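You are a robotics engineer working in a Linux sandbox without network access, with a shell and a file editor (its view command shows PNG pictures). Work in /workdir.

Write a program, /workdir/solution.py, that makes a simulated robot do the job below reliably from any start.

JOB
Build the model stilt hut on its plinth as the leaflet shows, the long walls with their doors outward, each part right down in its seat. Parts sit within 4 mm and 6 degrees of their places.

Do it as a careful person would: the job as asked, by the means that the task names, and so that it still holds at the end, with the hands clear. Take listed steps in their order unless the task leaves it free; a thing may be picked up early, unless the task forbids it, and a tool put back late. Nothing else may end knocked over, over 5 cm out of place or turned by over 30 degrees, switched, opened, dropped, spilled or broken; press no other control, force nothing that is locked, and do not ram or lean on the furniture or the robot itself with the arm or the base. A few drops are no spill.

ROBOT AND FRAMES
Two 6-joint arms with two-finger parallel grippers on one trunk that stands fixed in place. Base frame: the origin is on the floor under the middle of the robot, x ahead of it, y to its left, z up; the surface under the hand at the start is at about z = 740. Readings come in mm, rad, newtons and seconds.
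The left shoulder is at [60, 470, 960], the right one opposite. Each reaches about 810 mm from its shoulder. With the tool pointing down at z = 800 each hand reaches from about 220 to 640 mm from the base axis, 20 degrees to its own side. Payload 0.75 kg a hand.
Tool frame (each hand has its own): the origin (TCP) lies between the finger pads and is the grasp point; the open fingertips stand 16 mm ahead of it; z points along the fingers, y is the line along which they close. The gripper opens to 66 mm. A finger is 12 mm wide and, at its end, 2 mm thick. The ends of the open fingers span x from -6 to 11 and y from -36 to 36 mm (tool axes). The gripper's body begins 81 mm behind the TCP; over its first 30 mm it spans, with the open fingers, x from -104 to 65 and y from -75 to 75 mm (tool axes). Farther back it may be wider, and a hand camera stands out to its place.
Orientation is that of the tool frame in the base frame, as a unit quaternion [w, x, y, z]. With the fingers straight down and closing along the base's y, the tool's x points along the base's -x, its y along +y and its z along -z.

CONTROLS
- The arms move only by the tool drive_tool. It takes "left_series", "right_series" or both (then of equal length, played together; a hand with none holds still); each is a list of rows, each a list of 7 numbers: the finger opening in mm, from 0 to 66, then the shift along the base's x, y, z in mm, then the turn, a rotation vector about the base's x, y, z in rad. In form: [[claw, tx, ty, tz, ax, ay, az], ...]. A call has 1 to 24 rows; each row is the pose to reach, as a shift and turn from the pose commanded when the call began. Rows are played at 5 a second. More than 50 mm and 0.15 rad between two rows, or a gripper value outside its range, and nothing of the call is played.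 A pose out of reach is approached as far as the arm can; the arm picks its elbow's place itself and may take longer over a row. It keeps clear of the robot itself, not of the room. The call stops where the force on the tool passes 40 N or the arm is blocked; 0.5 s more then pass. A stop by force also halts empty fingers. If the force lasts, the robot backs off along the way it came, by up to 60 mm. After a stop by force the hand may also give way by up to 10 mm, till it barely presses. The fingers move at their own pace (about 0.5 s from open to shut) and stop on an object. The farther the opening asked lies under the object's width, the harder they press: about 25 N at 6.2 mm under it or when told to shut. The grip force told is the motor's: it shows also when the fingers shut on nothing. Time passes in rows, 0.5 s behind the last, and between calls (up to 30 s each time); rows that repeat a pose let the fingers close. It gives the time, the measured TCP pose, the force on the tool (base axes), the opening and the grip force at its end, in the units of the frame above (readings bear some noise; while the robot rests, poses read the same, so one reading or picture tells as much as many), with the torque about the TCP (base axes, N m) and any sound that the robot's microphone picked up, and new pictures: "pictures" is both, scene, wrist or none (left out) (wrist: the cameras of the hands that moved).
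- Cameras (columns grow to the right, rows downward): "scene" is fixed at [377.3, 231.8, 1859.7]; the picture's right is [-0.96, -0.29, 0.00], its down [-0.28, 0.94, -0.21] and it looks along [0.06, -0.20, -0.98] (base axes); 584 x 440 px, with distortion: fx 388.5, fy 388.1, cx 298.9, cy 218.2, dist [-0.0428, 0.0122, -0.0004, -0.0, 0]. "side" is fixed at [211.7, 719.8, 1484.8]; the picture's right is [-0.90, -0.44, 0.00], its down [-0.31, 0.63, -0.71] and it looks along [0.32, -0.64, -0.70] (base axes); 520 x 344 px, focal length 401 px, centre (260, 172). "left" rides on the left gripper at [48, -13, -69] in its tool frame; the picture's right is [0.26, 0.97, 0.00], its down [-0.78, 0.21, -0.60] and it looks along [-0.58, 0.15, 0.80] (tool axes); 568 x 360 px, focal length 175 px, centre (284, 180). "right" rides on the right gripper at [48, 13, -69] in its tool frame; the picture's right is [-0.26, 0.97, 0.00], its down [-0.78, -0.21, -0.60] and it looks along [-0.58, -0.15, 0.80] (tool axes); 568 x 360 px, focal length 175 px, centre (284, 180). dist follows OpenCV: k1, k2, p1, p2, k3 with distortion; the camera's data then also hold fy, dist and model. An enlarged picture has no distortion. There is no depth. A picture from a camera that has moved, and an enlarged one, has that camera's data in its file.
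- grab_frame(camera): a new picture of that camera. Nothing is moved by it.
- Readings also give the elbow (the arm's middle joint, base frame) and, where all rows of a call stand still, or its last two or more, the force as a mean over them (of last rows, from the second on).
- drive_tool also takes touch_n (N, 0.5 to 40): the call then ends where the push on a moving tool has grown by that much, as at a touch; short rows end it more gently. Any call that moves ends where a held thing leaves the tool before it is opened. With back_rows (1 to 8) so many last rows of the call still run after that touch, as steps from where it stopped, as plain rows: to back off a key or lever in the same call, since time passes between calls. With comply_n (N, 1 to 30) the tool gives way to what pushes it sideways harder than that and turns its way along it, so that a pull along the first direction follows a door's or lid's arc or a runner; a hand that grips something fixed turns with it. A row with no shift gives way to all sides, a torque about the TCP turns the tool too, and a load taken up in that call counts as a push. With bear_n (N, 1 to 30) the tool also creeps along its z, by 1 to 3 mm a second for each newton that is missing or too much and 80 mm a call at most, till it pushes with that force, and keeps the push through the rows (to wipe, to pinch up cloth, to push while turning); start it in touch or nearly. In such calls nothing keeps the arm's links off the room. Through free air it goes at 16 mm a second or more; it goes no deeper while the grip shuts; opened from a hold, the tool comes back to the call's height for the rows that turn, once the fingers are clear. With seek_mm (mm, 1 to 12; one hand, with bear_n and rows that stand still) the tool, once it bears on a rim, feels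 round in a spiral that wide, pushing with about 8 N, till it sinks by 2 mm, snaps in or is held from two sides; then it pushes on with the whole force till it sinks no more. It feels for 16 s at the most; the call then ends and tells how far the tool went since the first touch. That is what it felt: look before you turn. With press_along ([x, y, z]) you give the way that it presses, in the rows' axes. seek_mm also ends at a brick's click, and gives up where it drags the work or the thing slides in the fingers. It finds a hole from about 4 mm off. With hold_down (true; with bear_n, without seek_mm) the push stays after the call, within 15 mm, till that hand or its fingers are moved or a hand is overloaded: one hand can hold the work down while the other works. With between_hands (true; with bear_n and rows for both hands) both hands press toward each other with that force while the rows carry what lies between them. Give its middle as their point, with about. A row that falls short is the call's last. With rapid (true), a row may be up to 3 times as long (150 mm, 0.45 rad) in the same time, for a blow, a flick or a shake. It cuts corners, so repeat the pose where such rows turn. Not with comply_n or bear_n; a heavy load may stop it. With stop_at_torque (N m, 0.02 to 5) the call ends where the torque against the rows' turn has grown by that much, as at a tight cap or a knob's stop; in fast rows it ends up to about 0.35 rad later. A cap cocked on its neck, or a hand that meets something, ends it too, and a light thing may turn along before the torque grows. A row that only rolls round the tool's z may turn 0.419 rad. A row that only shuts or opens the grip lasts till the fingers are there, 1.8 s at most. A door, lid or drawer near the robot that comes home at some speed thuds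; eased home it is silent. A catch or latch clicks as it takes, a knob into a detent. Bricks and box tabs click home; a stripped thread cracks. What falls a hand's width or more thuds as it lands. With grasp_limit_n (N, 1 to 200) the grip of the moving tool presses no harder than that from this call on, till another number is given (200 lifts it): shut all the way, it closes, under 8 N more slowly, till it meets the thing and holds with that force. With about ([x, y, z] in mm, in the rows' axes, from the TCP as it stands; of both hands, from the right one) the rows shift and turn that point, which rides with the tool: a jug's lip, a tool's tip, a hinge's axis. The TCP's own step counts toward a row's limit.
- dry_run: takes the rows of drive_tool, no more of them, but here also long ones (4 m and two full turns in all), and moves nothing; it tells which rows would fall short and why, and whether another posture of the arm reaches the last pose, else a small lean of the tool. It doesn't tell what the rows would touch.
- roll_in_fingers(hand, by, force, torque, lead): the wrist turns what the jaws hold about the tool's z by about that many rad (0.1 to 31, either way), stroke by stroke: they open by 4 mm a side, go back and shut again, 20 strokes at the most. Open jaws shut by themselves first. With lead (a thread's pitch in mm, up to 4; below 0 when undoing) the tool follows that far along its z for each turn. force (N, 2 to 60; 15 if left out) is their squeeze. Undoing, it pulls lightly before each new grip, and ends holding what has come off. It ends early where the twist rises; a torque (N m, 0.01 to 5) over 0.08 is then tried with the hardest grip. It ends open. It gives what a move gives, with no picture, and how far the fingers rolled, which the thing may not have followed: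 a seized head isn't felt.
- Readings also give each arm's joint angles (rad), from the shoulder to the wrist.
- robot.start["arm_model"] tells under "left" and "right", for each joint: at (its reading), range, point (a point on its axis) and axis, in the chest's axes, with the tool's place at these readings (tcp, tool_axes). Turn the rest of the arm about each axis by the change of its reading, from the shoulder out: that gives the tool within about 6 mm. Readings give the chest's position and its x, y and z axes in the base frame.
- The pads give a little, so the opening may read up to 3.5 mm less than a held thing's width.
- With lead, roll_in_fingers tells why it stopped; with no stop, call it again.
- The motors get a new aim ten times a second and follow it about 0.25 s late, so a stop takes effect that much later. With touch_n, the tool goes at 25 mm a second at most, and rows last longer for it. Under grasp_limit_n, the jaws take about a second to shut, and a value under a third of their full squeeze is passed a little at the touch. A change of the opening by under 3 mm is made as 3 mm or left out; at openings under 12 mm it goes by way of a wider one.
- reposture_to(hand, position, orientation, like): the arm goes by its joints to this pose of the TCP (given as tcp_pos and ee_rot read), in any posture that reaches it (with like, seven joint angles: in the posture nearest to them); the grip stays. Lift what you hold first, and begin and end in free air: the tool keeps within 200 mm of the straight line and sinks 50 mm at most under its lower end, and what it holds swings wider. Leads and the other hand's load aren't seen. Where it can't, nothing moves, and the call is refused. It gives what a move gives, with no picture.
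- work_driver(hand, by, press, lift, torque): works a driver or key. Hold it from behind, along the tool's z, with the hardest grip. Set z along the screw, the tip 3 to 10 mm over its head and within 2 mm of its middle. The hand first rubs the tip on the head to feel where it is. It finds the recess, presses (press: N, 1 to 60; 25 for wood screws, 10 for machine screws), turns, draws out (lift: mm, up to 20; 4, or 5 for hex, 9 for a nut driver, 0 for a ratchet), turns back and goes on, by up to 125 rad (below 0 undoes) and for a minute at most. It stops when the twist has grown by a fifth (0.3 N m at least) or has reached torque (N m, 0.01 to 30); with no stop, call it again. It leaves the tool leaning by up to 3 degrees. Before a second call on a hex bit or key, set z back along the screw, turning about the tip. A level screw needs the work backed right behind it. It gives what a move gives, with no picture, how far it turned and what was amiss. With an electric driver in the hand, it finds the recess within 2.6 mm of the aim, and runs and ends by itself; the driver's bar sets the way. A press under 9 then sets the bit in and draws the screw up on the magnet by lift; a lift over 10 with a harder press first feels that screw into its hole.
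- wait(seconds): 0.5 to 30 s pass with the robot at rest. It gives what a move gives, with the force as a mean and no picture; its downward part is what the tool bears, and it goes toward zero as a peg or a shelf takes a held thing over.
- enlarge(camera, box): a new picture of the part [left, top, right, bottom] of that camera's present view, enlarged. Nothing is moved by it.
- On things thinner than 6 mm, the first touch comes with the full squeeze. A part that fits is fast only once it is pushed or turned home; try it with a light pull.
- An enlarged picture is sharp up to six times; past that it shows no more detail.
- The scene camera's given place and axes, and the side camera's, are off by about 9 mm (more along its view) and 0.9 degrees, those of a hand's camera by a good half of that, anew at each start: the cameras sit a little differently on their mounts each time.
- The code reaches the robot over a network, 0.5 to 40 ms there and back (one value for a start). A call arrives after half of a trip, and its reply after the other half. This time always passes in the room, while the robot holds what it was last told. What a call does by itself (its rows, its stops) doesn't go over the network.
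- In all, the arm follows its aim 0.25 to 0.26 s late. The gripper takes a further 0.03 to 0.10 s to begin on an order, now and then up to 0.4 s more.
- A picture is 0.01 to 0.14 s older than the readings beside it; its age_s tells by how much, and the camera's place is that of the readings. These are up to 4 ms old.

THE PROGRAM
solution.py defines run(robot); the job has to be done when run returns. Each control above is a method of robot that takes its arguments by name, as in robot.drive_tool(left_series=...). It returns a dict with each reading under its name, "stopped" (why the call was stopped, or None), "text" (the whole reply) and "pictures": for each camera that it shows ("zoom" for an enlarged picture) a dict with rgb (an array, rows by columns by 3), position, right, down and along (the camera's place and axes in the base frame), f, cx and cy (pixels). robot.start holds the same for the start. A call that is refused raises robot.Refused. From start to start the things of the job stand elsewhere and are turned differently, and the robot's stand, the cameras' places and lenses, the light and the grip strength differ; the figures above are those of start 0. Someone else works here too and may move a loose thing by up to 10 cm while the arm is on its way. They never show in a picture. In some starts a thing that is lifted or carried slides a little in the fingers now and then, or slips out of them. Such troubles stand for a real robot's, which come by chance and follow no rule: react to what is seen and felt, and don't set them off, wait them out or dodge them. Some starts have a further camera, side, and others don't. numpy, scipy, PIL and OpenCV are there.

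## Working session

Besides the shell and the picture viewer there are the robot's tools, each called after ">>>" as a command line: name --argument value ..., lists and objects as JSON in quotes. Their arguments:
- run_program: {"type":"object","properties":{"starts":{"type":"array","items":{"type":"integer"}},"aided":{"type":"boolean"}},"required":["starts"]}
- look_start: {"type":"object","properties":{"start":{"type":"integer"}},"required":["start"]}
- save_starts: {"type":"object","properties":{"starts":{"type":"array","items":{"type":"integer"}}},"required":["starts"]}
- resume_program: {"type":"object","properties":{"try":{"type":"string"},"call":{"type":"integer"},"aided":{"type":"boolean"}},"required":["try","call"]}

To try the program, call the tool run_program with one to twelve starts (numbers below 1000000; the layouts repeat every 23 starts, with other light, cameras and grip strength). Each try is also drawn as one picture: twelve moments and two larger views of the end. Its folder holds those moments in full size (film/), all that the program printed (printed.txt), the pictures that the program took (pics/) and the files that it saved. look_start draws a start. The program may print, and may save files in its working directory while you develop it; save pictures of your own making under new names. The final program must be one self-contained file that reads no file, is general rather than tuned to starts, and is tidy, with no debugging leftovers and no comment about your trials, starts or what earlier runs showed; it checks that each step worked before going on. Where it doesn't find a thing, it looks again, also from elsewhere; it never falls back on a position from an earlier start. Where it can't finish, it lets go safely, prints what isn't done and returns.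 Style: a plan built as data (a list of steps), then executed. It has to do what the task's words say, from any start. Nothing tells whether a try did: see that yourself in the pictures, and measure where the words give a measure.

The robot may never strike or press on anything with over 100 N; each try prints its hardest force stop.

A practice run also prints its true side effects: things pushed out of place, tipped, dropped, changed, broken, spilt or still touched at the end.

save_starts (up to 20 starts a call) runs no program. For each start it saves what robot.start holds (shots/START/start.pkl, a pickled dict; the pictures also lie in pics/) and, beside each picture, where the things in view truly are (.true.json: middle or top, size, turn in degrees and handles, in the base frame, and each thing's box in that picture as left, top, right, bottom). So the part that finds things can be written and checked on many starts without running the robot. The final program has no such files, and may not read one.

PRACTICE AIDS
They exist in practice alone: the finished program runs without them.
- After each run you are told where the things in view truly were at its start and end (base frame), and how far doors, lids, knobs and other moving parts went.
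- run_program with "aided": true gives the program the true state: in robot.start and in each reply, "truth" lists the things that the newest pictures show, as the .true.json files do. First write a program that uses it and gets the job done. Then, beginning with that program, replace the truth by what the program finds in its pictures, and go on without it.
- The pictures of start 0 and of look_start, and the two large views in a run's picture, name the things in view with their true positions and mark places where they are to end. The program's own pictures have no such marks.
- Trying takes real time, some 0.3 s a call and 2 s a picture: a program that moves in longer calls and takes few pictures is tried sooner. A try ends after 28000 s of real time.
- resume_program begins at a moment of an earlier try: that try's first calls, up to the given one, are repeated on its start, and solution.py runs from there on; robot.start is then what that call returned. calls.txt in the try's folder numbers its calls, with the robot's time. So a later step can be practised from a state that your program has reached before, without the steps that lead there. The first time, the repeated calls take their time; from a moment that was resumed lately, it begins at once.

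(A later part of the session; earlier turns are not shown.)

View /workdir/v/a.png

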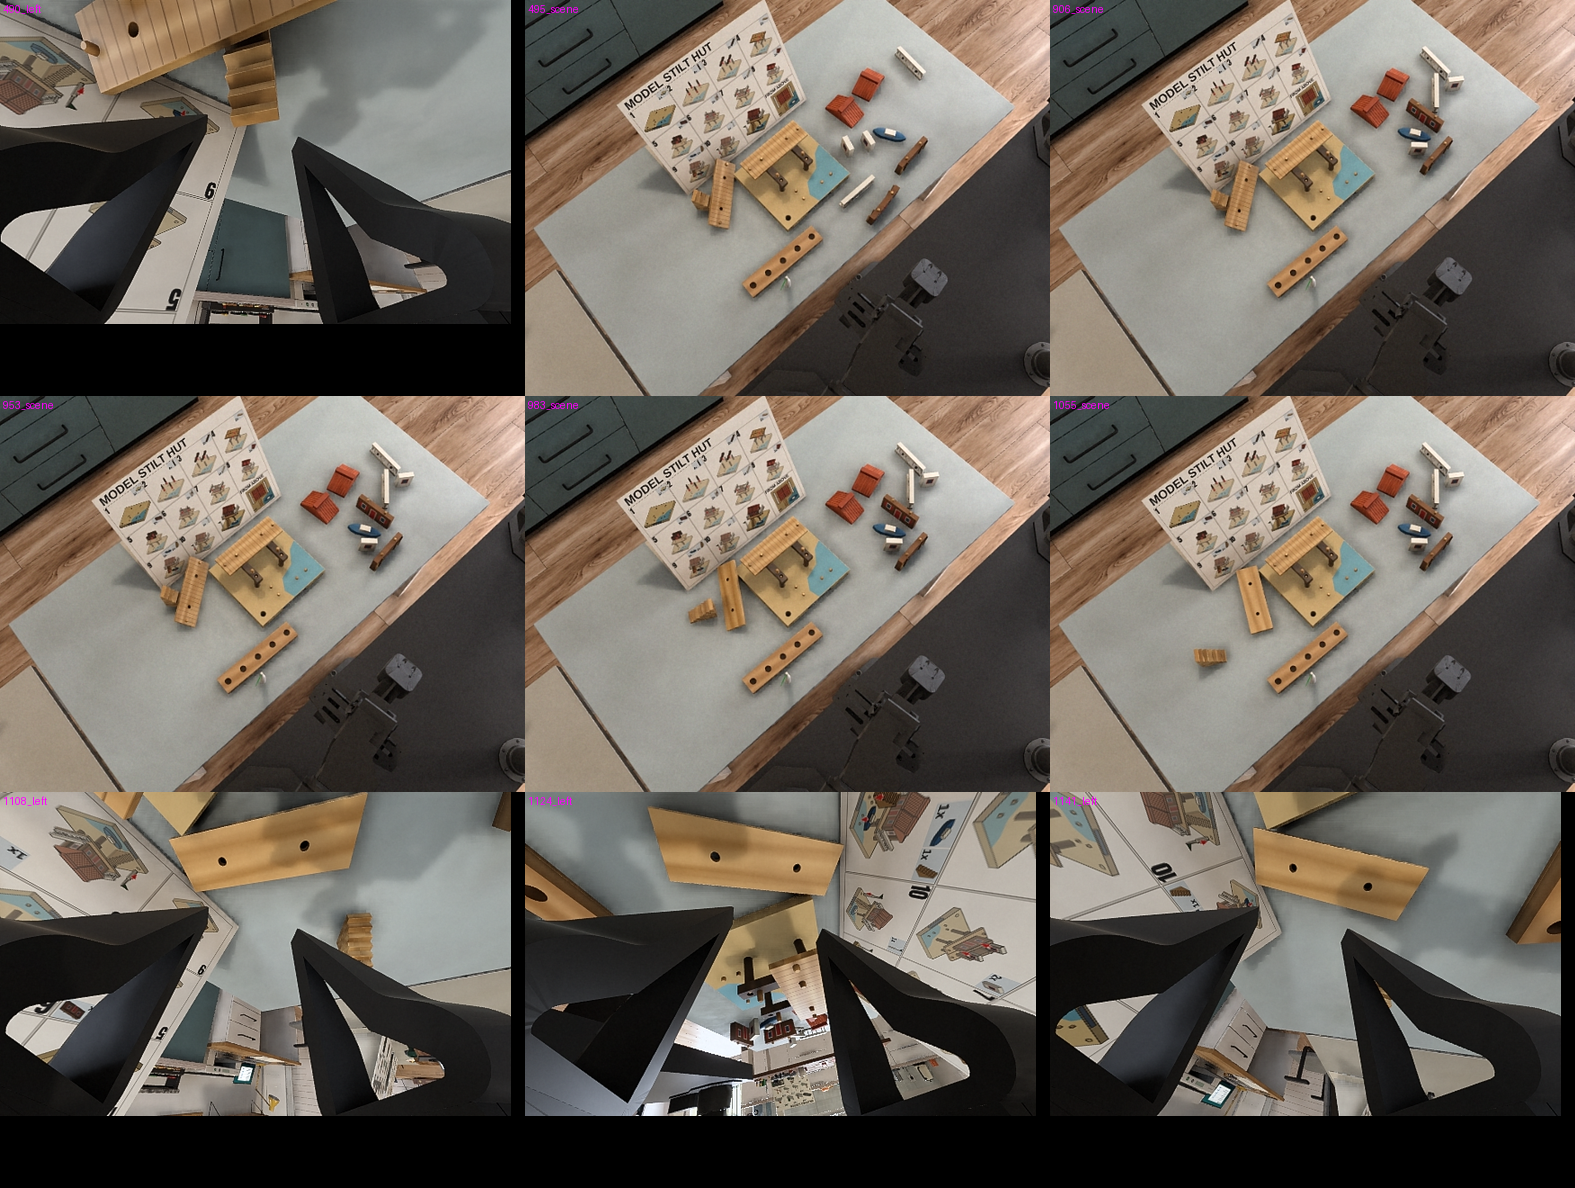

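View /workdir/v/b.png

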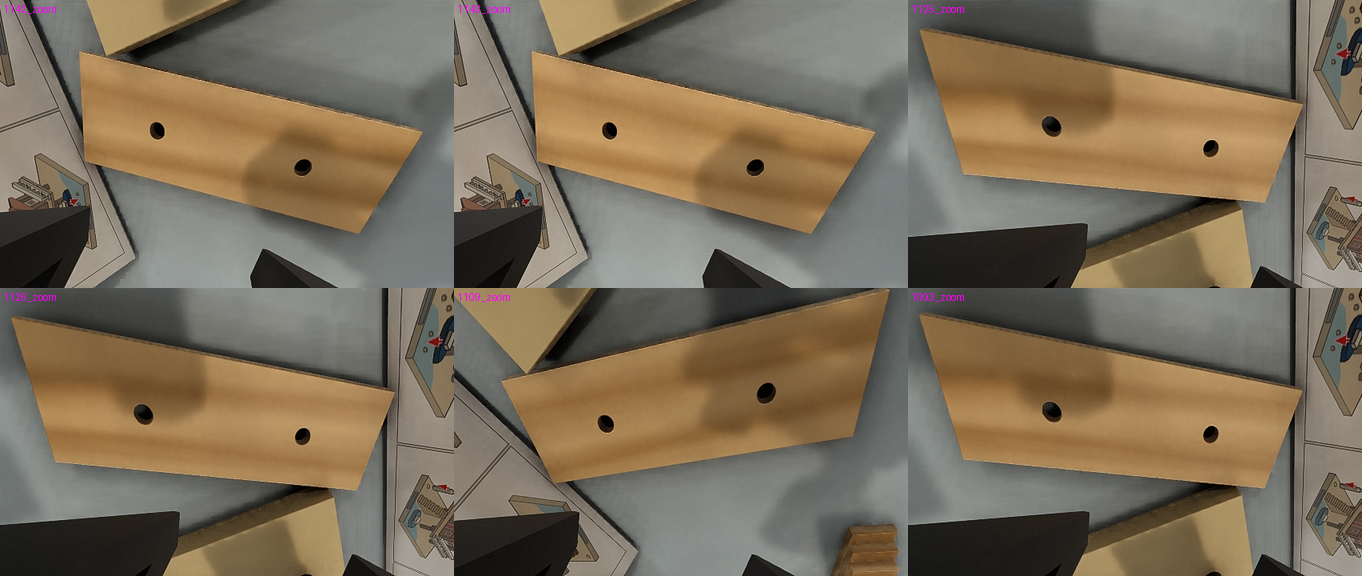

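```bash
cd /workdir; cat dev/m8_plan.py; cat dev/harness.py; cat dev/t71.py | head -40; grep -n "RESTS" dev/m*.py | head
```

```text
from m7_site import *
# ---------------------------------------------------------------- room for the hand

FINGER_RINGS = [(16, -2.6, 7.3, 0.2, 1.75), (-24, -16.1, 16.5, 0.2, 19.5), (-52, -27, 27, 0.2, 29), (-78, -25, 25, 0.2, 39)]
REACH = 597.0
SPARE_ANGLE = np.array([0.07, 0.04, 0.07, 0.07, 0.07, 0.07])


def skin(x0, x1, y0, y1, z0, z1, pitch):
    """Points all over a box."""
    lines = [np.linspace(a, b, math.ceil(abs(b - a) / pitch) + 1) for a, b in ((x0, x1), (y0, y1), (z0, z1))]
    points = np.stack(np.meshgrid(*lines), -1).reshape(-1, 3)
    on_face = ((points == (x0, y0, z0)) | (points == (x1, y1, z1)))[:, :2 + (z0 != z1)]
    return points[on_face.any(1)]


def finger_points():
    rings, heights = np.array(FINGER_RINGS[::-1]), (16, 13, 9, 5, 0, -5, -11, -17, -24, -31, -38, -45, -52, -60, -69, -78)
    one = np.vstack([skin(*(np.interp(z, rings[:, 0], column) for column in rings.T[1:]), z, z, 6 - z / 12) for z in heights])
    return np.vstack([one, one * (1, -1, 1)])


def palm_points(side):
    boxes = [(-32, 28, -79, 79, -108, -78), (28, 64, -13 * side - 13, -13 * side + 13, -97, -70),
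             (-112, -58, -27, 27, -139, -99), (-58, 22, -34, 34, -139, -108), (-34, 34, -38, 38, -235, -139)]
    return np.vstack([skin(*b, 16 if b[5] > -139 else 25) for b in boxes])


FINGER_POINTS, PALM_POINTS = finger_points(), {side: palm_points(side) for side in BOTH}


def placed_fingers(tools, openings):
    apart = np.sign(FINGER_POINTS[:, 1:2]) * (np.reshape(openings, (-1, 1)) / 2 * tools[:, :3, 1])[:, None]
    return placed(tools, FINGER_POINTS) + apart


def forearms(arm, tools):
    """Points along the forearm for each tool pose."""
    wrist, lift = tools[:, :3, 3] - HAND_LENGTH * tools[:, :3, 2], arm.actual.joints(tools)[:, 1:2]
    outward, (a, _, b) = unit((wrist - arm.shoulder[:3, 3]) * (1, 1, 0)), UPPER_ARM
    elbow = arm.shoulder[:3, 3] + outward * (a * np.cos(lift) + b * np.sin(lift)) + UP * (b * np.cos(lift) - a * np.sin(lift))
    return np.linspace(wrist, elbow, 10, axis=1)


def hand_lift(relief, arm, tools, openings, margin):
    """By how much a hand has to rise from each pose to keep a margin from everything."""
    return np.max([relief.lift(placed_fingers(tools, openings), margin, 1.0), relief.lift(forearms(arm, tools), 44, 45),
                   relief.lift(placed(tools, PALM_POINTS[arm.side]), 8 if margin < 4 else 12, 2 + margin)], axis=0)


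def strain(arm, tools, caution=1.0):
    """The cost of tool poses to an arm: infinite out of reach, high near the ends of the joints' ranges."""
    q = arm.actual.joints(tools) + arm.actual.zero
    room = np.minimum(q - LOWEST, HIGHEST - q)
    room[..., 4] = np.minimum(room[..., 4], q[..., 4] - 0.15)
    wrist = tools[..., :2, 3] - HAND_LENGTH * tools[..., :2, 2] - arm.shoulder[:2, 3]
    cost = 1.5 * np.exp(-np.maximum(room, 0) / 0.17).sum(-1) + 0.5 * (np.arccos(np.clip(-tools[..., 2, 2], -1, 1)) / (45 * DEG)) ** 2
    return np.where((room > caution * SPARE_ANGLE).all(-1) & (np.linalg.norm(wrist, axis=-1) > 170), cost, np.inf)


def raised(tools, heights):
    tools = tools.copy()
    tools[..., 2, 3] += heights
    return tools


def lifted(arm, tool, height):
    """A tool pose raised, and drawn toward the shoulder as far as it takes to keep it in reach."""
    tool = raised(tool, height)
    wrist = tool[:3, 3] - HAND_LENGTH * tool[:3, 2] - arm.actual.shoulder[:3, 3]
    excess = norm(wrist[:2]) - math.sqrt(REACH ** 2 - wrist[2] ** 2)
    return shifted(tool, -max(excess, 0) * unit(wrist * (1, 1, 0)))


def rate_tools(arm, relief, tools, openings, rise, spare=0.0, caution=1.0):
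    """Costs of tool poses that the hand has to leave straight upward, and how far above each it may have to stay."""
    keys = np.round(np.c_[tools.reshape(-1, 16), openings] + 0.00123, 2)
    first, back = np.unique(keys, axis=0, return_index=True, return_inverse=True)[1:]
    tools, openings, back = tools[first], np.minimum(openings[first], WIDEST), back.ravel()
    cost, lift = np.maximum(strain(arm, tools, caution), strain(arm, raised(tools, rise), caution)), np.zeros(len(tools))
    rows = np.flatnonzero(np.isfinite(cost))
    extra = np.full(len(tools), np.inf)
    for margin, penalty in ((0, 4.0), (1, 2.5), (2, 1.2), (4, 0.4), (7, 0.0))[2 * (caution == 1):]:
        needed = np.maximum(hand_lift(relief, arm, tools[rows], openings[rows], margin), 0)
        rows, needed = rows[needed <= spare], needed[needed <= spare]
        price = penalty + 0.5 * (needed > 0) + 1.5 * needed / max(spare, 1)
        better = price < extra[rows]
        extra[rows[better]], lift[rows[better]] = price[better], needed[better]
    return (cost + extra)[back], lift[back]


# ---------------------------------------------------------------- grasps

TILTS = np.array([0, 12, 23, 32, 40, 46, 51, 57]) * DEG
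PAD = np.array([(2.35 + x - 0.06 * (16 - z), 0, z) for z in np.arange(-5, 16, 2.0) for x in np.arange(-11, 12, 2.0)
                if abs(x) < 5 + 0.28 * (16 - z)])
TIP, PAD_MIDDLE, DRAWN_BACK = np.array([2.35, 0, 16]), np.array([1.5, 0, 7]), pose((0, 0, -45))


def grip(axis, x, y, z, yaw=0.0, at=(0, 0)):
    """A box of a part whose two faces across this axis take the finger pads."""
    low, high = np.array([(-r, r) if np.isscalar(r) else r for r in (x, y, z)], float).T
    return upright(*at, 0, yaw) @ pose((low + high) / 2), (high - low) / 2, axis


GRIPS = dict(
    plinth=[grip(1, 4.5, 4, (PLINTH_TOP, PLINTH_TOP + 7), i * 30 * DEG, at) for i in range(6) for at in BOAT_PEGS + STAIR_PEGS],
    stilt=[grip(1, 5.6, 6.95, (22, 66), i * 15 * DEG) for i in range(12)],
    flag=[grip(1, 5.6, 6.9, (22, 60), i * 15 * DEG) for i in range(12)],
    beam=[grip(0, 8.95, 45, (0, BEAM_TOP))] + [grip(2, 8.95, y, (0, BEAM_TOP)) for y in (22, (34, 56.6), (-56.6, -34))],
    deck=[grip(1, 60, 28.15, (0, DECK_TOP))],
    wall=[grip(1, 29, 7.05, (0, WALL_TOP))] + [grip(2, x, 7.05, (0, WALL_TOP)) for x in (22, (34, 53.9), (-53.9, -34))]
    + [grip(1, x, (-7.05, 10.55), (0, 46)) for x in ((42, 53.9), (-53.9, -42))],
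    end=[grip(axis, 6.95, 20.65, (0, 49)) for axis in range(3)],
    railing=[grip(0, 5.85, 45, (24.1, 31.8)), grip(2, 5.85, 45, (0, 31.8)), grip(0, 8, 45, (0, 7.6))],
    roof=[grip(1, 27.6, 6.8, (33.9, 44.4)), grip(0, 27.85, 14, (0, 29)), grip(2, 27.6, 6.8, (0, 44.4))],
    boat=[grip(1, 20, 13, (0, 14.1)), grip(0, 13.8, 7.8, (14.1, 23.2)), grip(2, 13.8, 7.8, (0, 23.2))],
    stairs=[grip(0, 15, (-13, 30.2), (0, 29.6)), grip(0, 15, (4.5, 30.2), (20, 49.3))]
    + [grip(1, 15, (-30.2 + 8.66 * i, 30.2), (9.87 * i + 2.5, 9.87 * (i + 1))) for i in range(2, 7)])


def poses_of(positions, rotations):
    poses = np.tile(np.eye(4), (len(positions), 1, 1))
    poses[:, :3, :3], poses[:, :3, 3] = rotations, positions
    return poses


def on_faces(kind, rest, centre, half, axis):
    """Tool poses with the pads on two faces of a resting part, with their widths and costs."""
    level = unit(np.cross(centre[:3, axis], UP))
    down = np.cross(centre[:3, axis], level)
    length, height = abs(np.array([level, down]) @ centre[:3, :3]) @ half
    bites = sorted({min(bite, 2 * height - 1.2) for bite in (9, 15, 24, 38)})
    steps = (-3, 0, 3) if length < 4 else np.linspace(-1, 1, 2 * int(length // 11) + 1) * (length - 7) * (length >= 11)
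    for tilt, way in itertools.product(np.union1d(-TILTS, TILTS), BOTH):
        closing = way * centre[:3, axis]
        ahead = math.sin(tilt) * level + math.cos(tilt) * down
        rotation = np.array([np.cross(closing, ahead), closing, ahead]).T
        lowest = rotation @ TIP @ down + 5 * abs(rotation[:, 0] @ down)
        tools = poses_of([centre[:3, 3] + (step - rotation @ (2, 0, 8) @ level) * level + (bite - height - lowest) * down
                          for step in steps for bite in bites], rotation)
        pads = placed(tools, PAD)
        on = (abs(placed(inverse(centre), pads)) <= half + 1e-6).all(-1)
        area = 4.0 * on.sum(1)
        touch = (pads * on[..., None]).sum(1) / (on.sum(1)[:, None] + 1e-9)
        lever = np.linalg.norm(touch - apply(rest, SHAPES[kind].centre), axis=1)
        cost = 70 / (area + 1) + (lever / 36) ** 2
        yield tools[area > 30], np.full(len(tools), 2 * half[axis])[area > 30], cost[area > 30]


def clear_of_itself(kind, place, tools, openings):
    """Whether the hand can come down on a part at a place and leave it upward, for tool poses in the part's frame."""
    part, tools = Body(kind, SHAPES[kind], place), place @ tools
    relief = Relief([part], np.rint(part.middle[:2] - 120), (240, 240))
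    return (relief.lift(placed_fingers(tools, openings), 0, 0.5) < 0) & (relief.lift(placed(tools, PALM_POINTS[1]), 8, 4) < 0)


def under_pennant(place, tools, openings):
    """Whether the fingers pass under the pennant of a flagpole at a place, and are free to rise once they are drawn back."""
    pennant = SHAPES["flag"].solids[-1]
    apart = (placed_fingers(tools, openings) @ pennant.normals.T - pennant.offsets).max(-1).min(-1)
    return (apart > 6) & clear_of_itself("flag", place, tools @ DRAWN_BACK, openings)


class Grasps:
    """Ways to hold a part: tool poses in its frame, widths, costs and the tool poses in which the fingers close."""

    def __init__(self, kind, tools, widths, costs, entries=None):
        self.kind, self.tools, self.widths, self.costs = kind, tools, widths, costs
        self.entries = tools if entries is None else entries

    @classmethod
    def of(cls, kind, rests, slant=0.2):
        """The grasps from above on a part in any of these resting poses, on faces that slant no more than so much."""
        found = [(inverse(rest) @ tools, widths, costs) for rest in rests for centre, half, axis in GRIPS[kind]
                 if abs((rest @ centre)[2, axis]) < slant for tools, widths, costs in on_faces(kind, rest, rest @ centre, half, axis)]
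        return cls(kind, *(np.concatenate(column) for column in zip((np.zeros((0, 4, 4)), [], []), *found)))

    def __len__(self):
        return len(self.tools)

    def some(self, rows):
        return Grasps(self.kind, self.tools[rows], self.widths[rows], self.costs[rows], self.entries[rows])

    def priced(self, extra):
        return Grasps(self.kind, self.tools, self.widths, self.costs + extra, self.entries).some(np.isfinite(extra))

    def joined(self, others):
        columns = zip(*((g.tools, g.widths, g.costs, g.entries) for g in [self, *others]))
        return Grasps(self.kind, *map(np.concatenate, columns))

    def varied(self):
        """The cheapest grasp of each orientation."""
        order = np.argsort(self.costs)
        firsts = np.unique(np.round(self.tools[order, :3, :3] + 0.00123, 2), axis=0, return_index=True)[1]
        return self.some(order[np.sort(firsts)[:60]])

    def suited(self, rest, slant=0.2, back_out=False):
        """Those that can take the part or put it down in this resting pose, leaving it upward or, if they may, backward."""
        heights = (rest @ self.tools)[:, 2]
        level = self.some((abs(heights[:, 1]) < slant) & (heights[:, 2] < -math.cos(62 * DEG)))
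        clear = clear_of_itself(self.kind, rest, level.tools, level.widths + 2.4 + 24 * abs((rest @ level.tools)[:, 2, 1]))
        return level.some(clear | (back_out and under_pennant(rest, level.tools, level.widths + 17)))

    def askew(self, place, lean, twist):
        """The narrow ones, begun with the hand leaning across the part or twisted; the closing fingers draw it into line."""
        narrow = self.some(self.widths < (20 if twist else 30))
        tools = place @ narrow.tools
        turned = np.array([rot_z(twist) @ rot(lean * unit(np.cross(r[:, 1], UP))) @ r for r in tools[:, :3, :3]]).reshape(-1, 3, 3)
        entries = inverse(place) @ poses_of(tools[:, :3, 3] + (tools[:, :3, :3] - turned) @ PAD_MIDDLE, turned)
        askew = Grasps(self.kind, narrow.tools, narrow.widths, narrow.costs + 1 + 5 * abs(lean) + 5 * abs(twist), entries)
        return askew.some(clear_of_itself(self.kind, place, entries, narrow.widths + 9 + 18 * abs(twist)))


POINTINGS = np.array([rot_z(heading * DEG) @ rot_y(math.pi - tilt * DEG) @ rot_z(roll * DEG) for tilt in (0, 15, 28, 40)
                      for heading in range(0, 360, 20 if tilt else 360) for roll in range(0, 360, 30)])


def pointing_at(point):
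    """Tool poses of many orientations with the shut fingertips at a point."""
    return poses_of(point - POINTINGS @ TIP, POINTINGS)
"dev runner with checkpoints"
import pickle, glob, os, traceback, time, json
import m3_kit, tracing
class P(pickle.Pickler):
    def persistent_id(s,o):
        if o is s.robot: return 'robot'
        for k,v in m3_kit.SHAPES.items():
            if o is v: return 'shape:'+k
class U(pickle.Unpickler):
    def persistent_load(s,i): return s.robot if i=='robot' else m3_kit.SHAPES[i[6:]]
def save(robot,obj,name):
    with open(name,'wb') as f: p=P(f); p.robot=robot; p.dump(obj)
def load(robot,name):
    with open(name,'rb') as f: u=U(f); u.robot=robot; o=u.load()
    for old,new in zip(o[0].seats,[s for st in m3_kit.leaflet_stages() for s in st]):
        for k,v in new.__dict__.items():
            if k not in ('part','guides'): setattr(old,k,v)
    for h in o[0].hands: h.agreement=np.ones(2)
    return o
class Counting:
    "wraps the robot, counts calls"
    def __init__(s,robot,n=0): s._r=robot; s.n=n; s.start=robot.start; s.Refused=robot.Refused; s.truth=robot.start.get('truth')
    def __getattr__(s,k):
        f=getattr(s._r,k)
        def g(**a):
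            if time.time()-tracing.T0>s.__dict__.get('cap',9000): raise RuntimeError('dev time cap')
            s.n+=1; r=spoil(s,k,f,a) or f(**a); record(s,k,a,r); s.truth=r.get('truth',s.truth)
            if r.get('stopped') or 'sound' in r.get('text','') or 'heard' in r.get('text',''): tracing.note('! call',s.n,k,repr(r.get('stopped')),'|',' / '.join(l for l in r['text'].split('\n') if not l.startswith(('left_','right_','chest','t:')))[:300])
            return r
        return g

def record(s,k,a,r):
    keep={n:(v.tolist() if hasattr(v,'tolist') else v) for n,v in r.items() if n.startswith(('left_','right_')) or n in('t','stopped')}
    b=getattr(s,'builder',None) if 'builder' in s.__dict__ else None
    st={h.name:dict(command=h.command.tolist(),slack=h.slack.state.tolist(),held=h.held and h.held.name) for h in b.hands} if b else None
    with open('calls.jsonl','a') as f: f.write(json.dumps([s.n,k,a,keep,st])+'\n')

def spoil(s,k,f,a):
    "practice only: lets go of a carried part in mid-travel, as a slip does"
    c=s.__dict__.get('chaos')
    if not c or k!='drive_tool': return None
    key=next(x for x in a if x.endswith('_series')); h=next(h for h in s.builder.hands if key.startswith(h.name)); rows=a[key]
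    if not h.held or sys._getframe(5).f_code.co_name!='travel' or len(rows)<9 or np.linalg.norm(rows[-1][1:3])<70: return None
    rnd=np.random.default_rng(int(h.reply['t']*10)+s.n+c.get('seed',0))
    if rnd.random()>c.get(h.held.name,c['p']): return None
    i=int(rnd.integers(3,min(13,len(rows)-4))); rows=[list(r) for r in rows[:i+4]]
    for r in rows[i:]: r[0]=min(66,h.width+14)
    f(**{key:rows}); s.n+=1
    r=f(**{key:[[0,0,0,0,0,0,0]]*3}); r['stopped']='CHAOS '+h.held.name
    return r
import sys, numpy as np
import m2_solid; m2_solid.Body.tumbled=False; m2_solid.Body.vote=0.0


def match(names,t):
    import re
    best=(1e9,)
    for n in names:
        times={int(l.split()[0]):float(l.split()[1]) for l in open('/workdir/runs/%s/calls.txt'%n) if l.split() and l.split()[0].isdigit()}
        for m in re.finditer(r'STEP (\d+) \S+ call (\d+)',open('/workdir/runs/%s/log.txt'%n).read()):
            if int(m[2]) in times: best=min(best,(abs(times[int(m[2])]-t),n,int(m[1])))
    return best[1:]
import sys; sys.path.insert(0,'/workdir/dev')
from m11_build import *
import harness,time
class R: pass
b,n=harness.load(R(),'/workdir/runs/088_start289/ck17.pkl')
site=b.site
seat=[s for s in b.seats if s.label=='front long wall'][0]
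w=seat.part; 
for s in b.seats:
    if s.kind=='end' and s.part: p=s.part; s.part=None; site.forget(p)
b.unseat(seat)
print(site.plinth.world[:3,3],yaw_of(site.plinth.world)/DEG)
yaw=yaw_of(site.plinth.world)
for k,rest in enumerate(RESTS['wall'][1:3]):
  for flip in (0,180):
    for dyaw in (0,):
        m=rot_z(yaw+(flip+dyaw)*DEG)
        P=pose((0,0,0),m)@rest
        w.local=P; w.local=shifted(P,np.array([458,-35,776.5])-w.middle)
        t=time.time()
        print(k,flip,w.corners.min(0).round(),w.corners.max(0).round(),'aside',b.planner.aside(w).cost)
        s=b.planner.stroke(w); print('  stroke',s.cost,s.place,time.time()-t)
self=b.planner; part=w
with_it, without = self.hands[0].relief(), self.hands[0].relief(part)
points, centre = apply(part.world, part.shape.start), apply(part.world, part.shape.centre)
beside = self.hands[0].relief(part, *(thing for thing in self.site.things if thing.corners[:, 2].min() > points[:, 2].max()))
def plight(shift):
    crowded = np.mean([(without.heights(points + shift, margin) > TABLE_Z).mean() for margin in (0, 12, 28)])
    return 10 * crowded + norm((centre + shift - HANDOVER.middle)[:2]) / 50 + 2 * self.brink(part, shifted(part.world, shift)[None])[0]
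for heading, length in itertools.product(range(0, 360, 20), (35, 70)):
    along, aside, _ = ((points - centre) @ rot_z(heading * DEG)).T
    way, met = rot_z(heading * DEG)[:, 0], abs(aside) < 10
    start, shift = centre + (along[met].min(initial=0) - 14) * way, (length + 14) * way
    start[2] = without.heights(np.linspace(start, start + shift, 30), 7).max() + 5
    blocked = beside.lift(points + np.linspace(8 * way, length * way, 8)[:, None], 0, 0).max()
    print(heading,length,round(blocked,1),start.round(),points[met, 2].max(initial=0).round(),round(plight(length*way)-plight(0*way),1),[round(s.cost,1) for s in self.strokes(part, (with_it, without), start, shift,0)])
dev/m10_choose.py:50:    found, waiting = [(STANDING, 0, upright_grasps(kind))], dict(enumerate(RESTS[kind][1:]))
dev/m10_choose.py:239:            for rest in RESTS[part.name]:
dev/m3_kit.py:127:RESTS = {kind: [STANDING] + [resting(SHAPES[kind], down) for down in faces] for kind, faces in OTHER_FACES.items()}
dev/m7_site.py:95:            rests = RESTS[kind] if anyhow else [STANDING]
```

```bash
cd /workdir; cat dev/m7_site.py; sed -n 95,135p dev/m3_kit.py; cat dev/plot.py
```

```text
from m6_arm import *
from tracing import note, show  # dev
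# ---------------------------------------------------------------- what stands where


class Trouble(Exception):
    """Things aren't as they should be; the step has to begin again."""


def planar(body, shift, turn, rise=0.05, lean=0.05):
    """Covariance, in a body's own axes, of sliding and turning on a level surface."""
    axes = np.kron(np.eye(2), body.world[:3, :3])
    return axes.T @ spread(shift, turn, rise, lean) @ axes


def lengthwise(body, shift):
    """Covariance, in a body's own axes, of sliding on a level surface the way that its outline changes least."""
    way = np.eye(6)[(np.ptp(body.shape.corners, axis=0) * (abs(body.world[2, :3]) < 0.7)).argmax()]
    return np.outer(way, way) * shift ** 2


def footprint(body):
    return cv2.convexHull(body.corners[:, :2].astype(np.float32))


def common_area(a, b):
    return cv2.intersectConvexConvex(footprint(a), footprint(b))[0]


class Site:
    """The table and the things on it, as the cameras show them."""

    def __init__(self, robot):
        self.robot, self.lenses = robot, robot.start["pictures"]
        self.scene = Frame(camera_pose(self.lenses["scene"]))
        self.table = Body("table", SHAPES["table"], upright(570, 0, TABLE_Z))
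        self.things, self.refuted, self.suspects = [], [], []

    def named(self, *kinds):
        return [thing for thing in self.things if thing.name in kinds]

    @property
    def plinth(self):
        return self.named("plinth")[0]

    def enlarge(self, camera, middle, zoom):
        size = np.array(self.lenses[camera]["rgb"].shape[1::-1])
        part = np.rint(size / zoom).astype(int)
        corner = np.clip(np.rint(middle - part / 2).astype(int), 0, size - part)
        return self.robot.enlarge(camera=camera, box=[*corner.tolist(), *(corner + part).tolist()])["pictures"]["zoom"]

    def panorama(self, camera, frame):
        """The tints of a sharp picture of as much of the table as a camera has in view."""
        whole = self.robot.grab_frame(camera=camera)["pictures"][camera]
        shot, distance = Shot(whole, frame), 1.1 * (frame.world[2, 3] - TABLE_Z)
        zoom = float(np.clip(distance / shot.f, 2, 3.5))
        area = [(x, y, 0) for x in range(-340, 341, 20) for y in range(-700, 701, 20)]
        wanted = shot.project(apply(self.table.world, area + [(x, y, 260) for x in (200, 280) for y in range(-300, 301, 20)]))
        pitch = 0.9 * shot.size / zoom
        wanted = wanted[shot.holds(wanted, 0.05 * shot.size * (frame is not self.scene))]
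        cells = np.unique((wanted - wanted.min(0)) // pitch, axis=0)
        tiles = [self.enlarge(camera, wanted.min(0) + (cell + 0.5) * pitch, zoom) for cell in cells]
        return Tints(Shot(stitch(whole, tiles), frame), distance)

    def ground(self):
        return Relief([thing for thing in self.things if thing.name != "leaflet"])

    def spots(self, pitch, anywhere):
        """Points all over the table before the leaflet; if anywhere, also on the things that stand there."""
        spots = apply(self.table.world, [(x, y, 0) for x in range(-296, 297, pitch) for y in range(-600, 601, pitch)])
        for leaflet in self.named("leaflet"):
            x, y, _ = apply(inverse(leaflet.world), spots).T
            spots = spots[(x < 0) | (abs(y) > leaflet.shape.high[1])]
        if not anywhere:
            return spots
        relief = self.ground()
        levels = [np.c_[spots[:, :2], relief.heights(spots, margin)] for margin in (0, 14)]
        return np.vstack([levels[0], levels[1][levels[1][:, 2] > levels[0][:, 2] + 8]])

    def rate(self, tints, body):
        """Fits a body to the picture and tells how well its edges and colours agree, up to 2."""
        others = [thing for thing in self.things if thing is not body] + [self.table]
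        doubt = planar(body, 4, 6, *(1, 7) * body.tumbled) if body.parent is None else spread(0.5, 0.1, 0.05, 2)
        fit = Fit([(tints.shot, [body])], {body: doubt}, others).search((3.0,), 300, 150).settle((6, 3))
        stamp = Stamp(tints.shot, body, others)
        return (fit.support(body)[0] + float(stamp.scores(tints, stamp.anchor[None])[0])) * min(1.0, 0.3 + stamp.in_view)

    def lacking(self, kind):
        return KIT.get(kind, 1) - len(self.named(kind))

    def find(self, tints, kind, anyhow=False, hidden_by=()):
        """Adds the missing things of a kind that the picture shows standing on the table or, if anyhow, resting in any way."""
        while self.lacking(kind):
            tints.cover(self.things + list(hidden_by), self.table)
            rests = RESTS[kind] if anyhow else [STANDING]
            spots = self.spots(8 if kind == "plinth" else 4, anyhow)
            places = likely_poses(tints, kind, rests, spots, 3 + 2 * len(rests) + 3 * self.lacking(kind))
            if kind == "flag":
                places += [place @ upright(0, 0, 0, turn * DEG) for place in places[:1] for turn in range(15, 360, 15) if place[2, 2] > 0.99]
            hopefuls = [Body(kind, SHAPES[kind], place) for place in places]
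            if anyhow:
                hopefuls += [Body(kind, SHAPES[kind], place, tumbled=True) for place in tumbled_poses(tints, kind, self.ground(), 14)]
            if not self.adopt(tints, kind, hopefuls, 0.85):
                return

    def find_in_rack(self, tints):
        for rack in self.named("rack") if self.lacking("stilt") else ():
            tints.cover([], self.table)
            self.adopt(tints, "stilt", [Body("stilt", SHAPES["stilt"], pose((46 * i, 0, RACK_FLOOR)), rack) for i in range(-2, 3)], 0.5)

    def adopt(self, tints, kind, hopefuls, least):
        """Takes the best rated of some bodies for real, as many as are missing; tells whether it took any."""
        unlikely = lambda body: 0.12 * body.tumbled + 0.08 * lean_of(body.world) / math.pi
        rated = sorted(((self.rate(tints, body) - unlikely(body), body) for body in hopefuls), key=lambda item: -item[0])
        note(kind, [(round(float(r), 2), *b.middle.round().astype(int).tolist(), round(lean_of(b.world) / DEG), "rT"[b.tumbled]) for r, b in rated[:self.lacking(kind) + 2]])  # dev
        before = len(self.things)
        for rating, body in rated:
            if rating > max(least, 0.7 * rated[0][0]) and self.lacking(kind) and not self.clashes(body):
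                self.things.append(body)
                body.sure = rating > least + 0.45 and not body.tumbled and lean_of(body.world) < 150 * DEG
                body.rating = rating  # dev
        return len(self.things) > before

    def clashes(self, body):
        """Whether a body would be where another one is, at the table's far edges, or where a closer look has shown none."""
        bottom, (x, y, _) = body.corners[:, 2].min(), apply(inverse(self.table.world), body.middle)
        rivals = [other for other in self.things if not body.rides_on(other) and other.corners[:, 2].max() > bottom + 12]
        overlaps = (common_area(body, other) / cv2.contourArea(footprint(body)) for other in rivals)
        return (max(overlaps, default=0) > (0.15 if bottom < TABLE_Z + 10 and not body.tumbled else 0.6)
                or x > self.table.shape.high[0] - 45 or abs(y) > self.table.shape.high[1] - 10
                or any(other.name == body.name and abs(other.corners - body.corners).max() < 5 for other in self.refuted))

    def forget(self, body):
        self.things = [thing for thing in self.things if not thing.rides_on(body)]

    def reinstate(self):
        """Takes back the parts that a close look has shown but faintly, where no better ones have been found."""
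        faint, self.refuted = [part for part in self.refuted if part.sure], []
        for part in sorted(faint, key=lambda part: -part.support):
            if self.lacking(part.name) and not self.clashes(part):
                self.things.append(part)

    def follow_plinth(self, tints):
        """Finds the plinth again, with what stands on it, if it has been moved."""
        plinth, given = self.plinth, self.plinth.local
        tints.cover([], self.table)
        best = self.rate(tints, plinth), plinth.local
        for plinth.local in likely_poses(tints, "plinth", [STANDING], self.spots(8, False), 8) if best[0] < 1.4 else ():
            best = max(best, (self.rate(tints, plinth), plinth.local), key=lambda item: item[0])
        note("  plinth", best[0], gap_between(given, best[1]) * [1, 1, 1, 57, 57, 57])  # dev
        plinth.local = best[1] if norm(best[1][:3, 3] - given[:3, 3]) > 3 else given

    def check(self, tints):
        """Follows the things off the plinth, and forgets those that the picture doesn't bear out."""
        tints.cover([], self.table)
        for thing in [thing for thing in self.things if thing.name != "leaflet" and not thing.rides_on(self.plinth)]:
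            given, corners = thing.local, thing.corners
            hidden = Stamp(tints.shot, thing, self.things).in_view < 0.5
            rating = self.rate(tints, thing) + 0.2 * (thing.parent is not None)
            if hidden or abs(thing.corners - corners).max() < 4:
                thing.local = given
            if rating < 0.8 and not hidden:
                note("  gone", thing.name, thing.world[:3, 3], rating)  # dev
                self.forget(thing)
            elif rating < 1.1:
                thing.sure = False

    def complete(self, tints, hidden_by=()):
        """Looks for all that is missing."""
        self.find(tints, "rack", False, hidden_by)
        self.find_in_rack(tints)
        for kind in KIT:
            self.find(tints, kind, True, hidden_by)
        show("review", Fit([(tints.shot, self.things + [self.table])], {}).settle((3,)))  # dev

    @property
    def whole(self):
        return not any(map(self.lacking, KIT))

    def find_leaflet(self, shot):
        """Tries the stand all along the back of the table and keeps the place where its rim shows best."""
        leaflet = Body("leaflet", SHAPES["leaflet"], self.table.world @ upright(90, 0, 0))
        corners = leaflet.shape.solids[0].corners[[0, 3, 7, 4]]
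        rim = np.concatenate([np.linspace(a, b, 40)[2:-2] for a, b in zip(corners, np.roll(corners, -1, 0))]).reshape(4, -1, 3)
        places = [self.table.world @ upright(x, y, 0, yaw * DEG)
                  for x in range(20, 170, 5) for y in range(-250, 251, 6) for yaw in range(-6, 7, 2)]
        pixels = shot.project(np.einsum("nij,skj->nski", np.array(places), np.c_["-1", rim, np.ones((4, 36, 1))])[..., :3])
        across = unit(pixels[:, :, -1:] - pixels[:, :, :1])[..., ::-1] * (1, -1)
        slopes = [look_up(image, pixels.reshape(len(places), -1, 2)).reshape(-1, 4, 36, 3) for image in shot.slope(3.0)[:2]]
        change = np.linalg.norm(slopes[0] * across[..., :1] + slopes[1] * across[..., 1:], axis=-1)
        scores = np.sqrt((change / (change + 0.1)).mean(2) + 0.05).sum(1)
        results = []
        for i in np.argsort(-scores)[:12]:
            leaflet.local = places[i]
            fit = Fit([(shot, [leaflet])], {leaflet: planar(leaflet, 4, 1)}, self.things + [self.table]).settle((8, 4))
            results.append((fit.support(leaflet)[0] + scores[i], leaflet.local))
        note("leaflet", [(round(float(r), 2), *m[:2, 3].round().tolist()) for r, m in results[:5]])  # dev
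        leaflet.local = max(results, key=lambda item: item[0])[1]
        self.things.append(leaflet)

    def level_camera(self, shot):
        """Corrects the scene camera's height and lean by the known sizes of the things, which all stand on the table."""
        things = [thing for thing in self.things if thing.name != "leaflet"]
        free = {thing: planar(thing, 15, 2) for thing in things if thing.parent is None}
        free[self.scene] = planar(self.scene, 0.1, 0.01, 10, 0.7)
        Fit([(shot, things)], free, self.things + [self.table]).settle((6, 3, 3))

    def first_survey(self):
        tints = self.panorama("scene", self.scene)
        self.table.local = tints.table_pose()
        for kind in ("plinth", "rack"):
            self.find(tints, kind)
        if self.lacking("plinth"):
            raise Trouble("the plinth isn't to be seen")
        self.level_camera(tints.shot)
        self.table.local = tints.table_pose()
        self.find_leaflet(tints.shot)
        self.find_in_rack(tints)
        for kind in KIT:
            if kind != "stilt":
                self.find(tints, kind)
        self.level_camera(tints.shot)
        self.table.local = tints.table_pose()
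        show("survey", Fit([(tints.shot, self.things + [self.table])], {}).settle((3,)))  # dev

    def hand_shot(self, arm, target=None, zoom=1.0):
        """A picture from a hand's camera, enlarged round a point if one is given."""
        if target is None:
            return Shot(self.robot.grab_frame(camera=arm.name)["pictures"][arm.name], arm.camera)
        middle = Shot(self.lenses[arm.name], arm.camera).project(target)
        return Shot(self.enlarge(arm.name, middle, zoom), arm.camera)

    def sight_fingers(self, arm):
        """Finds how the camera sits on the hand from the outline of the fingers."""
        shot = self.hand_shot(arm, apply(arm.hand.world, (0, 0, 0)), 2.0)
        free = {arm.camera: arm.actual.doubt(None) + spread(0.3, 0.1)}
        fit = Fit([(shot, arm.fingers)], free, [self.table]).search((12.0, 6.0, 3.0)).settle((8, 4, 3))
        support = fit.support(*arm.fingers)[0]
        show("fingers", fit)  # dev
        if support > 0.6:
            arm.actual.learn(None, *fit.evidence(arm.camera, spread(0.15, 0.1)))
        arm.update()
        return support > 0.6

    def sight_room(self, arm):
        """Finds where a hand truly is from the things that its camera sees."""
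        shot, best = self.hand_shot(arm), (0.0, None)
        things, doubt = [thing for thing in self.things if thing.name != "leaflet"], arm.actual.doubt(arm.q) + spread(1, 0.3)
        given, random = arm.camera.world, np.random.default_rng(1)
        for attempt in range(8):
            shot.frame = Frame(given @ nudge(random.multivariate_normal(np.zeros(6), doubt) * (attempt > 0)))
            fit = Fit([(shot, things)], {shot.frame: doubt}, self.things + arm.fingers + [self.table])
            support, count = fit.search((8.0, 5.0, 3.0)).settle((10, 4, 3)).support(*things)
            if support > best[0] and count > 60:
                best = support, fit.evidence(shot.frame, spread(0.4, 0.08))
            if best[0] > 0.68:
                break
        show("room", fit)  # dev
        note("room", attempt, round(best[0], 2), best[1] and twist_between(given, best[1][0]) * [1, 1, 1, 57, 57, 57])  # dev
        if best[0] > 0.55:
            arm.actual.learn(arm.q, *best[1])
        arm.update()
        return best[0] > 0.55
    board = [(0, 2.5), (3, 0.5), (153, 259), (150, 261)]
    return [Solid([[(x, s * 212, z) for x, z in board] for s in BOTH], "paper")]


def table_solids():
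    return [box(-300, 300, -600, 600, -25, 0, "table")]


SHAPES = {name: Shape(make()) for name, make in dict(
    plinth=plinth_solids, rack=rack_solids, stilt=stilt_solids, beam=beam_solids, deck=deck_solids, wall=wall_solids,
    end=end_solids, railing=railing_solids, roof=roof_solids, boat=boat_solids, stairs=stairs_solids,
    flag=flag_solids, leaflet=leaflet_solids, table=table_solids).items()}
TWOFOLD = {"rack", "stilt", "beam", "deck", "end", "railing", "roof", "boat"}
KIT = dict(deck=2, roof=2, beam=2, wall=2, stairs=1, boat=1, railing=2, end=2, flag=1, stilt=4)
RACK_FLOOR = 4.0
SIDES, ENDS, TOP = [(1, 0, 0), (-1, 0, 0)], [(0, 1, 0), (0, -1, 0)], [(0, 0, 1)]
OTHER_FACES = dict(
    stilt=SIDES[:1], flag=[(math.cos(a * DEG), math.sin(a * DEG), 0) for a in (-101, -54, 0, 54, 101)], beam=SIDES + ENDS,
    deck=[(0, 0.3, 1)], wall=ENDS + SIDES, end=SIDES + ENDS + TOP, railing=SIDES + ENDS + TOP, boat=ENDS + TOP,
    roof=SIDES + [(0, 1, 1), (0, -1, 1)], stairs=SIDES + [(0, 1, 0), (0, -1, 1)])


def resting(shape, down):
    """The pose in which a shape rests on the table, on the firm face of its hull that looks most nearly this way."""
    normals, offsets = shape.hull[:, :3], shape.hull[:, 3]
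    feet = shape.centre - normals * (normals @ shape.centre + offsets)[:, None]
    firm = shape.hull[(feet @ normals.T + offsets).max(1) < 0.01]
    face = firm[np.argmax(firm[:, :3] @ down)]
    return pose((0, 0, TABLE_Z - face[3]), Rotation.align_vectors([-UP], [face[:3]])[0].as_matrix())


STANDING = upright(0, 0, TABLE_Z)
RESTS = {kind: [STANDING] + [resting(SHAPES[kind], down) for down in faces] for kind, faces in OTHER_FACES.items()}


class Seat:
    """A part's place on the plinth, how deep it sinks into it, and the seats that guide it at points (x, y).

    On its way down the part passes gates: a height and the play along x and y there. A part that would
    tip its neighbours if the hand took it all the way is left to slide home from some height. The leeway is how
    far it may be off sideways on its way in, and by how much its edges and those round it may agree less with the map."""
import cv2,numpy as np
C=dict(r=(0,0,220),b=(220,60,0),y=(0,190,220),g=(170,170,170),k=(0,0,0),n=(0,150,0))
def panel(x,y,c,lines=(),w=520,h=190,title=''):
    x,y=np.asarray(x,float),np.asarray(y,float); im=np.full((h,w,3),255,np.uint8); (x0,x1),(y0,y1)=np.percentile(x,[.3,99.7]),np.percentile(y,[.5,99.5]); y0,y1=y0-.1*(y1-y0),y1+.1*(y1-y0)
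    P=lambda x,y:np.c_[40+(np.asarray(x)-x0)/(x1-x0+1e-12)*(w-46),h-14-(np.asarray(y)-y0)/(y1-y0+1e-12)*(h-18)].astype(np.int32)
    def ticks(a,b):
        s=10**np.floor(np.log10((b-a)/3+1e-12)); s*=next(m for m in (1,2,5,10) if (b-a)/(s*m)<7); return np.arange(np.ceil(a/s),b/s)*s
    for t in ticks(y0,y1): p=P([x0],[t])[0]; cv2.line(im,(40,int(p[1])),(w,int(p[1])),(230,230,230)); cv2.putText(im,'%.3g'%t,(0,int(p[1])+4),0,.36,(0,0,0))
    for t in ticks(x0,x1): p=P([t],[y0])[0]; cv2.putText(im,'%.3g'%t,(int(p[0])-8,h-2),0,.36,(0,0,0))
    for l in lines: cv2.polylines(im,[P(x,l)],False,(0,0,0))
    for k in 'gykrbn':
        for p in P(x,y)[np.asarray(c)==k]: cv2.circle(im,(int(p[0]),int(p[1])),1,C[k],-1)
    cv2.putText(im,title,(44,12),0,.4,(200,0,200)); return im
def grid(ps,cols,name='a.png'): cv2.imwrite('/workdir/v/'+name,np.vstack([np.hstack(ps[i:i+cols]) for i in range(0,len(ps),cols)]))
```

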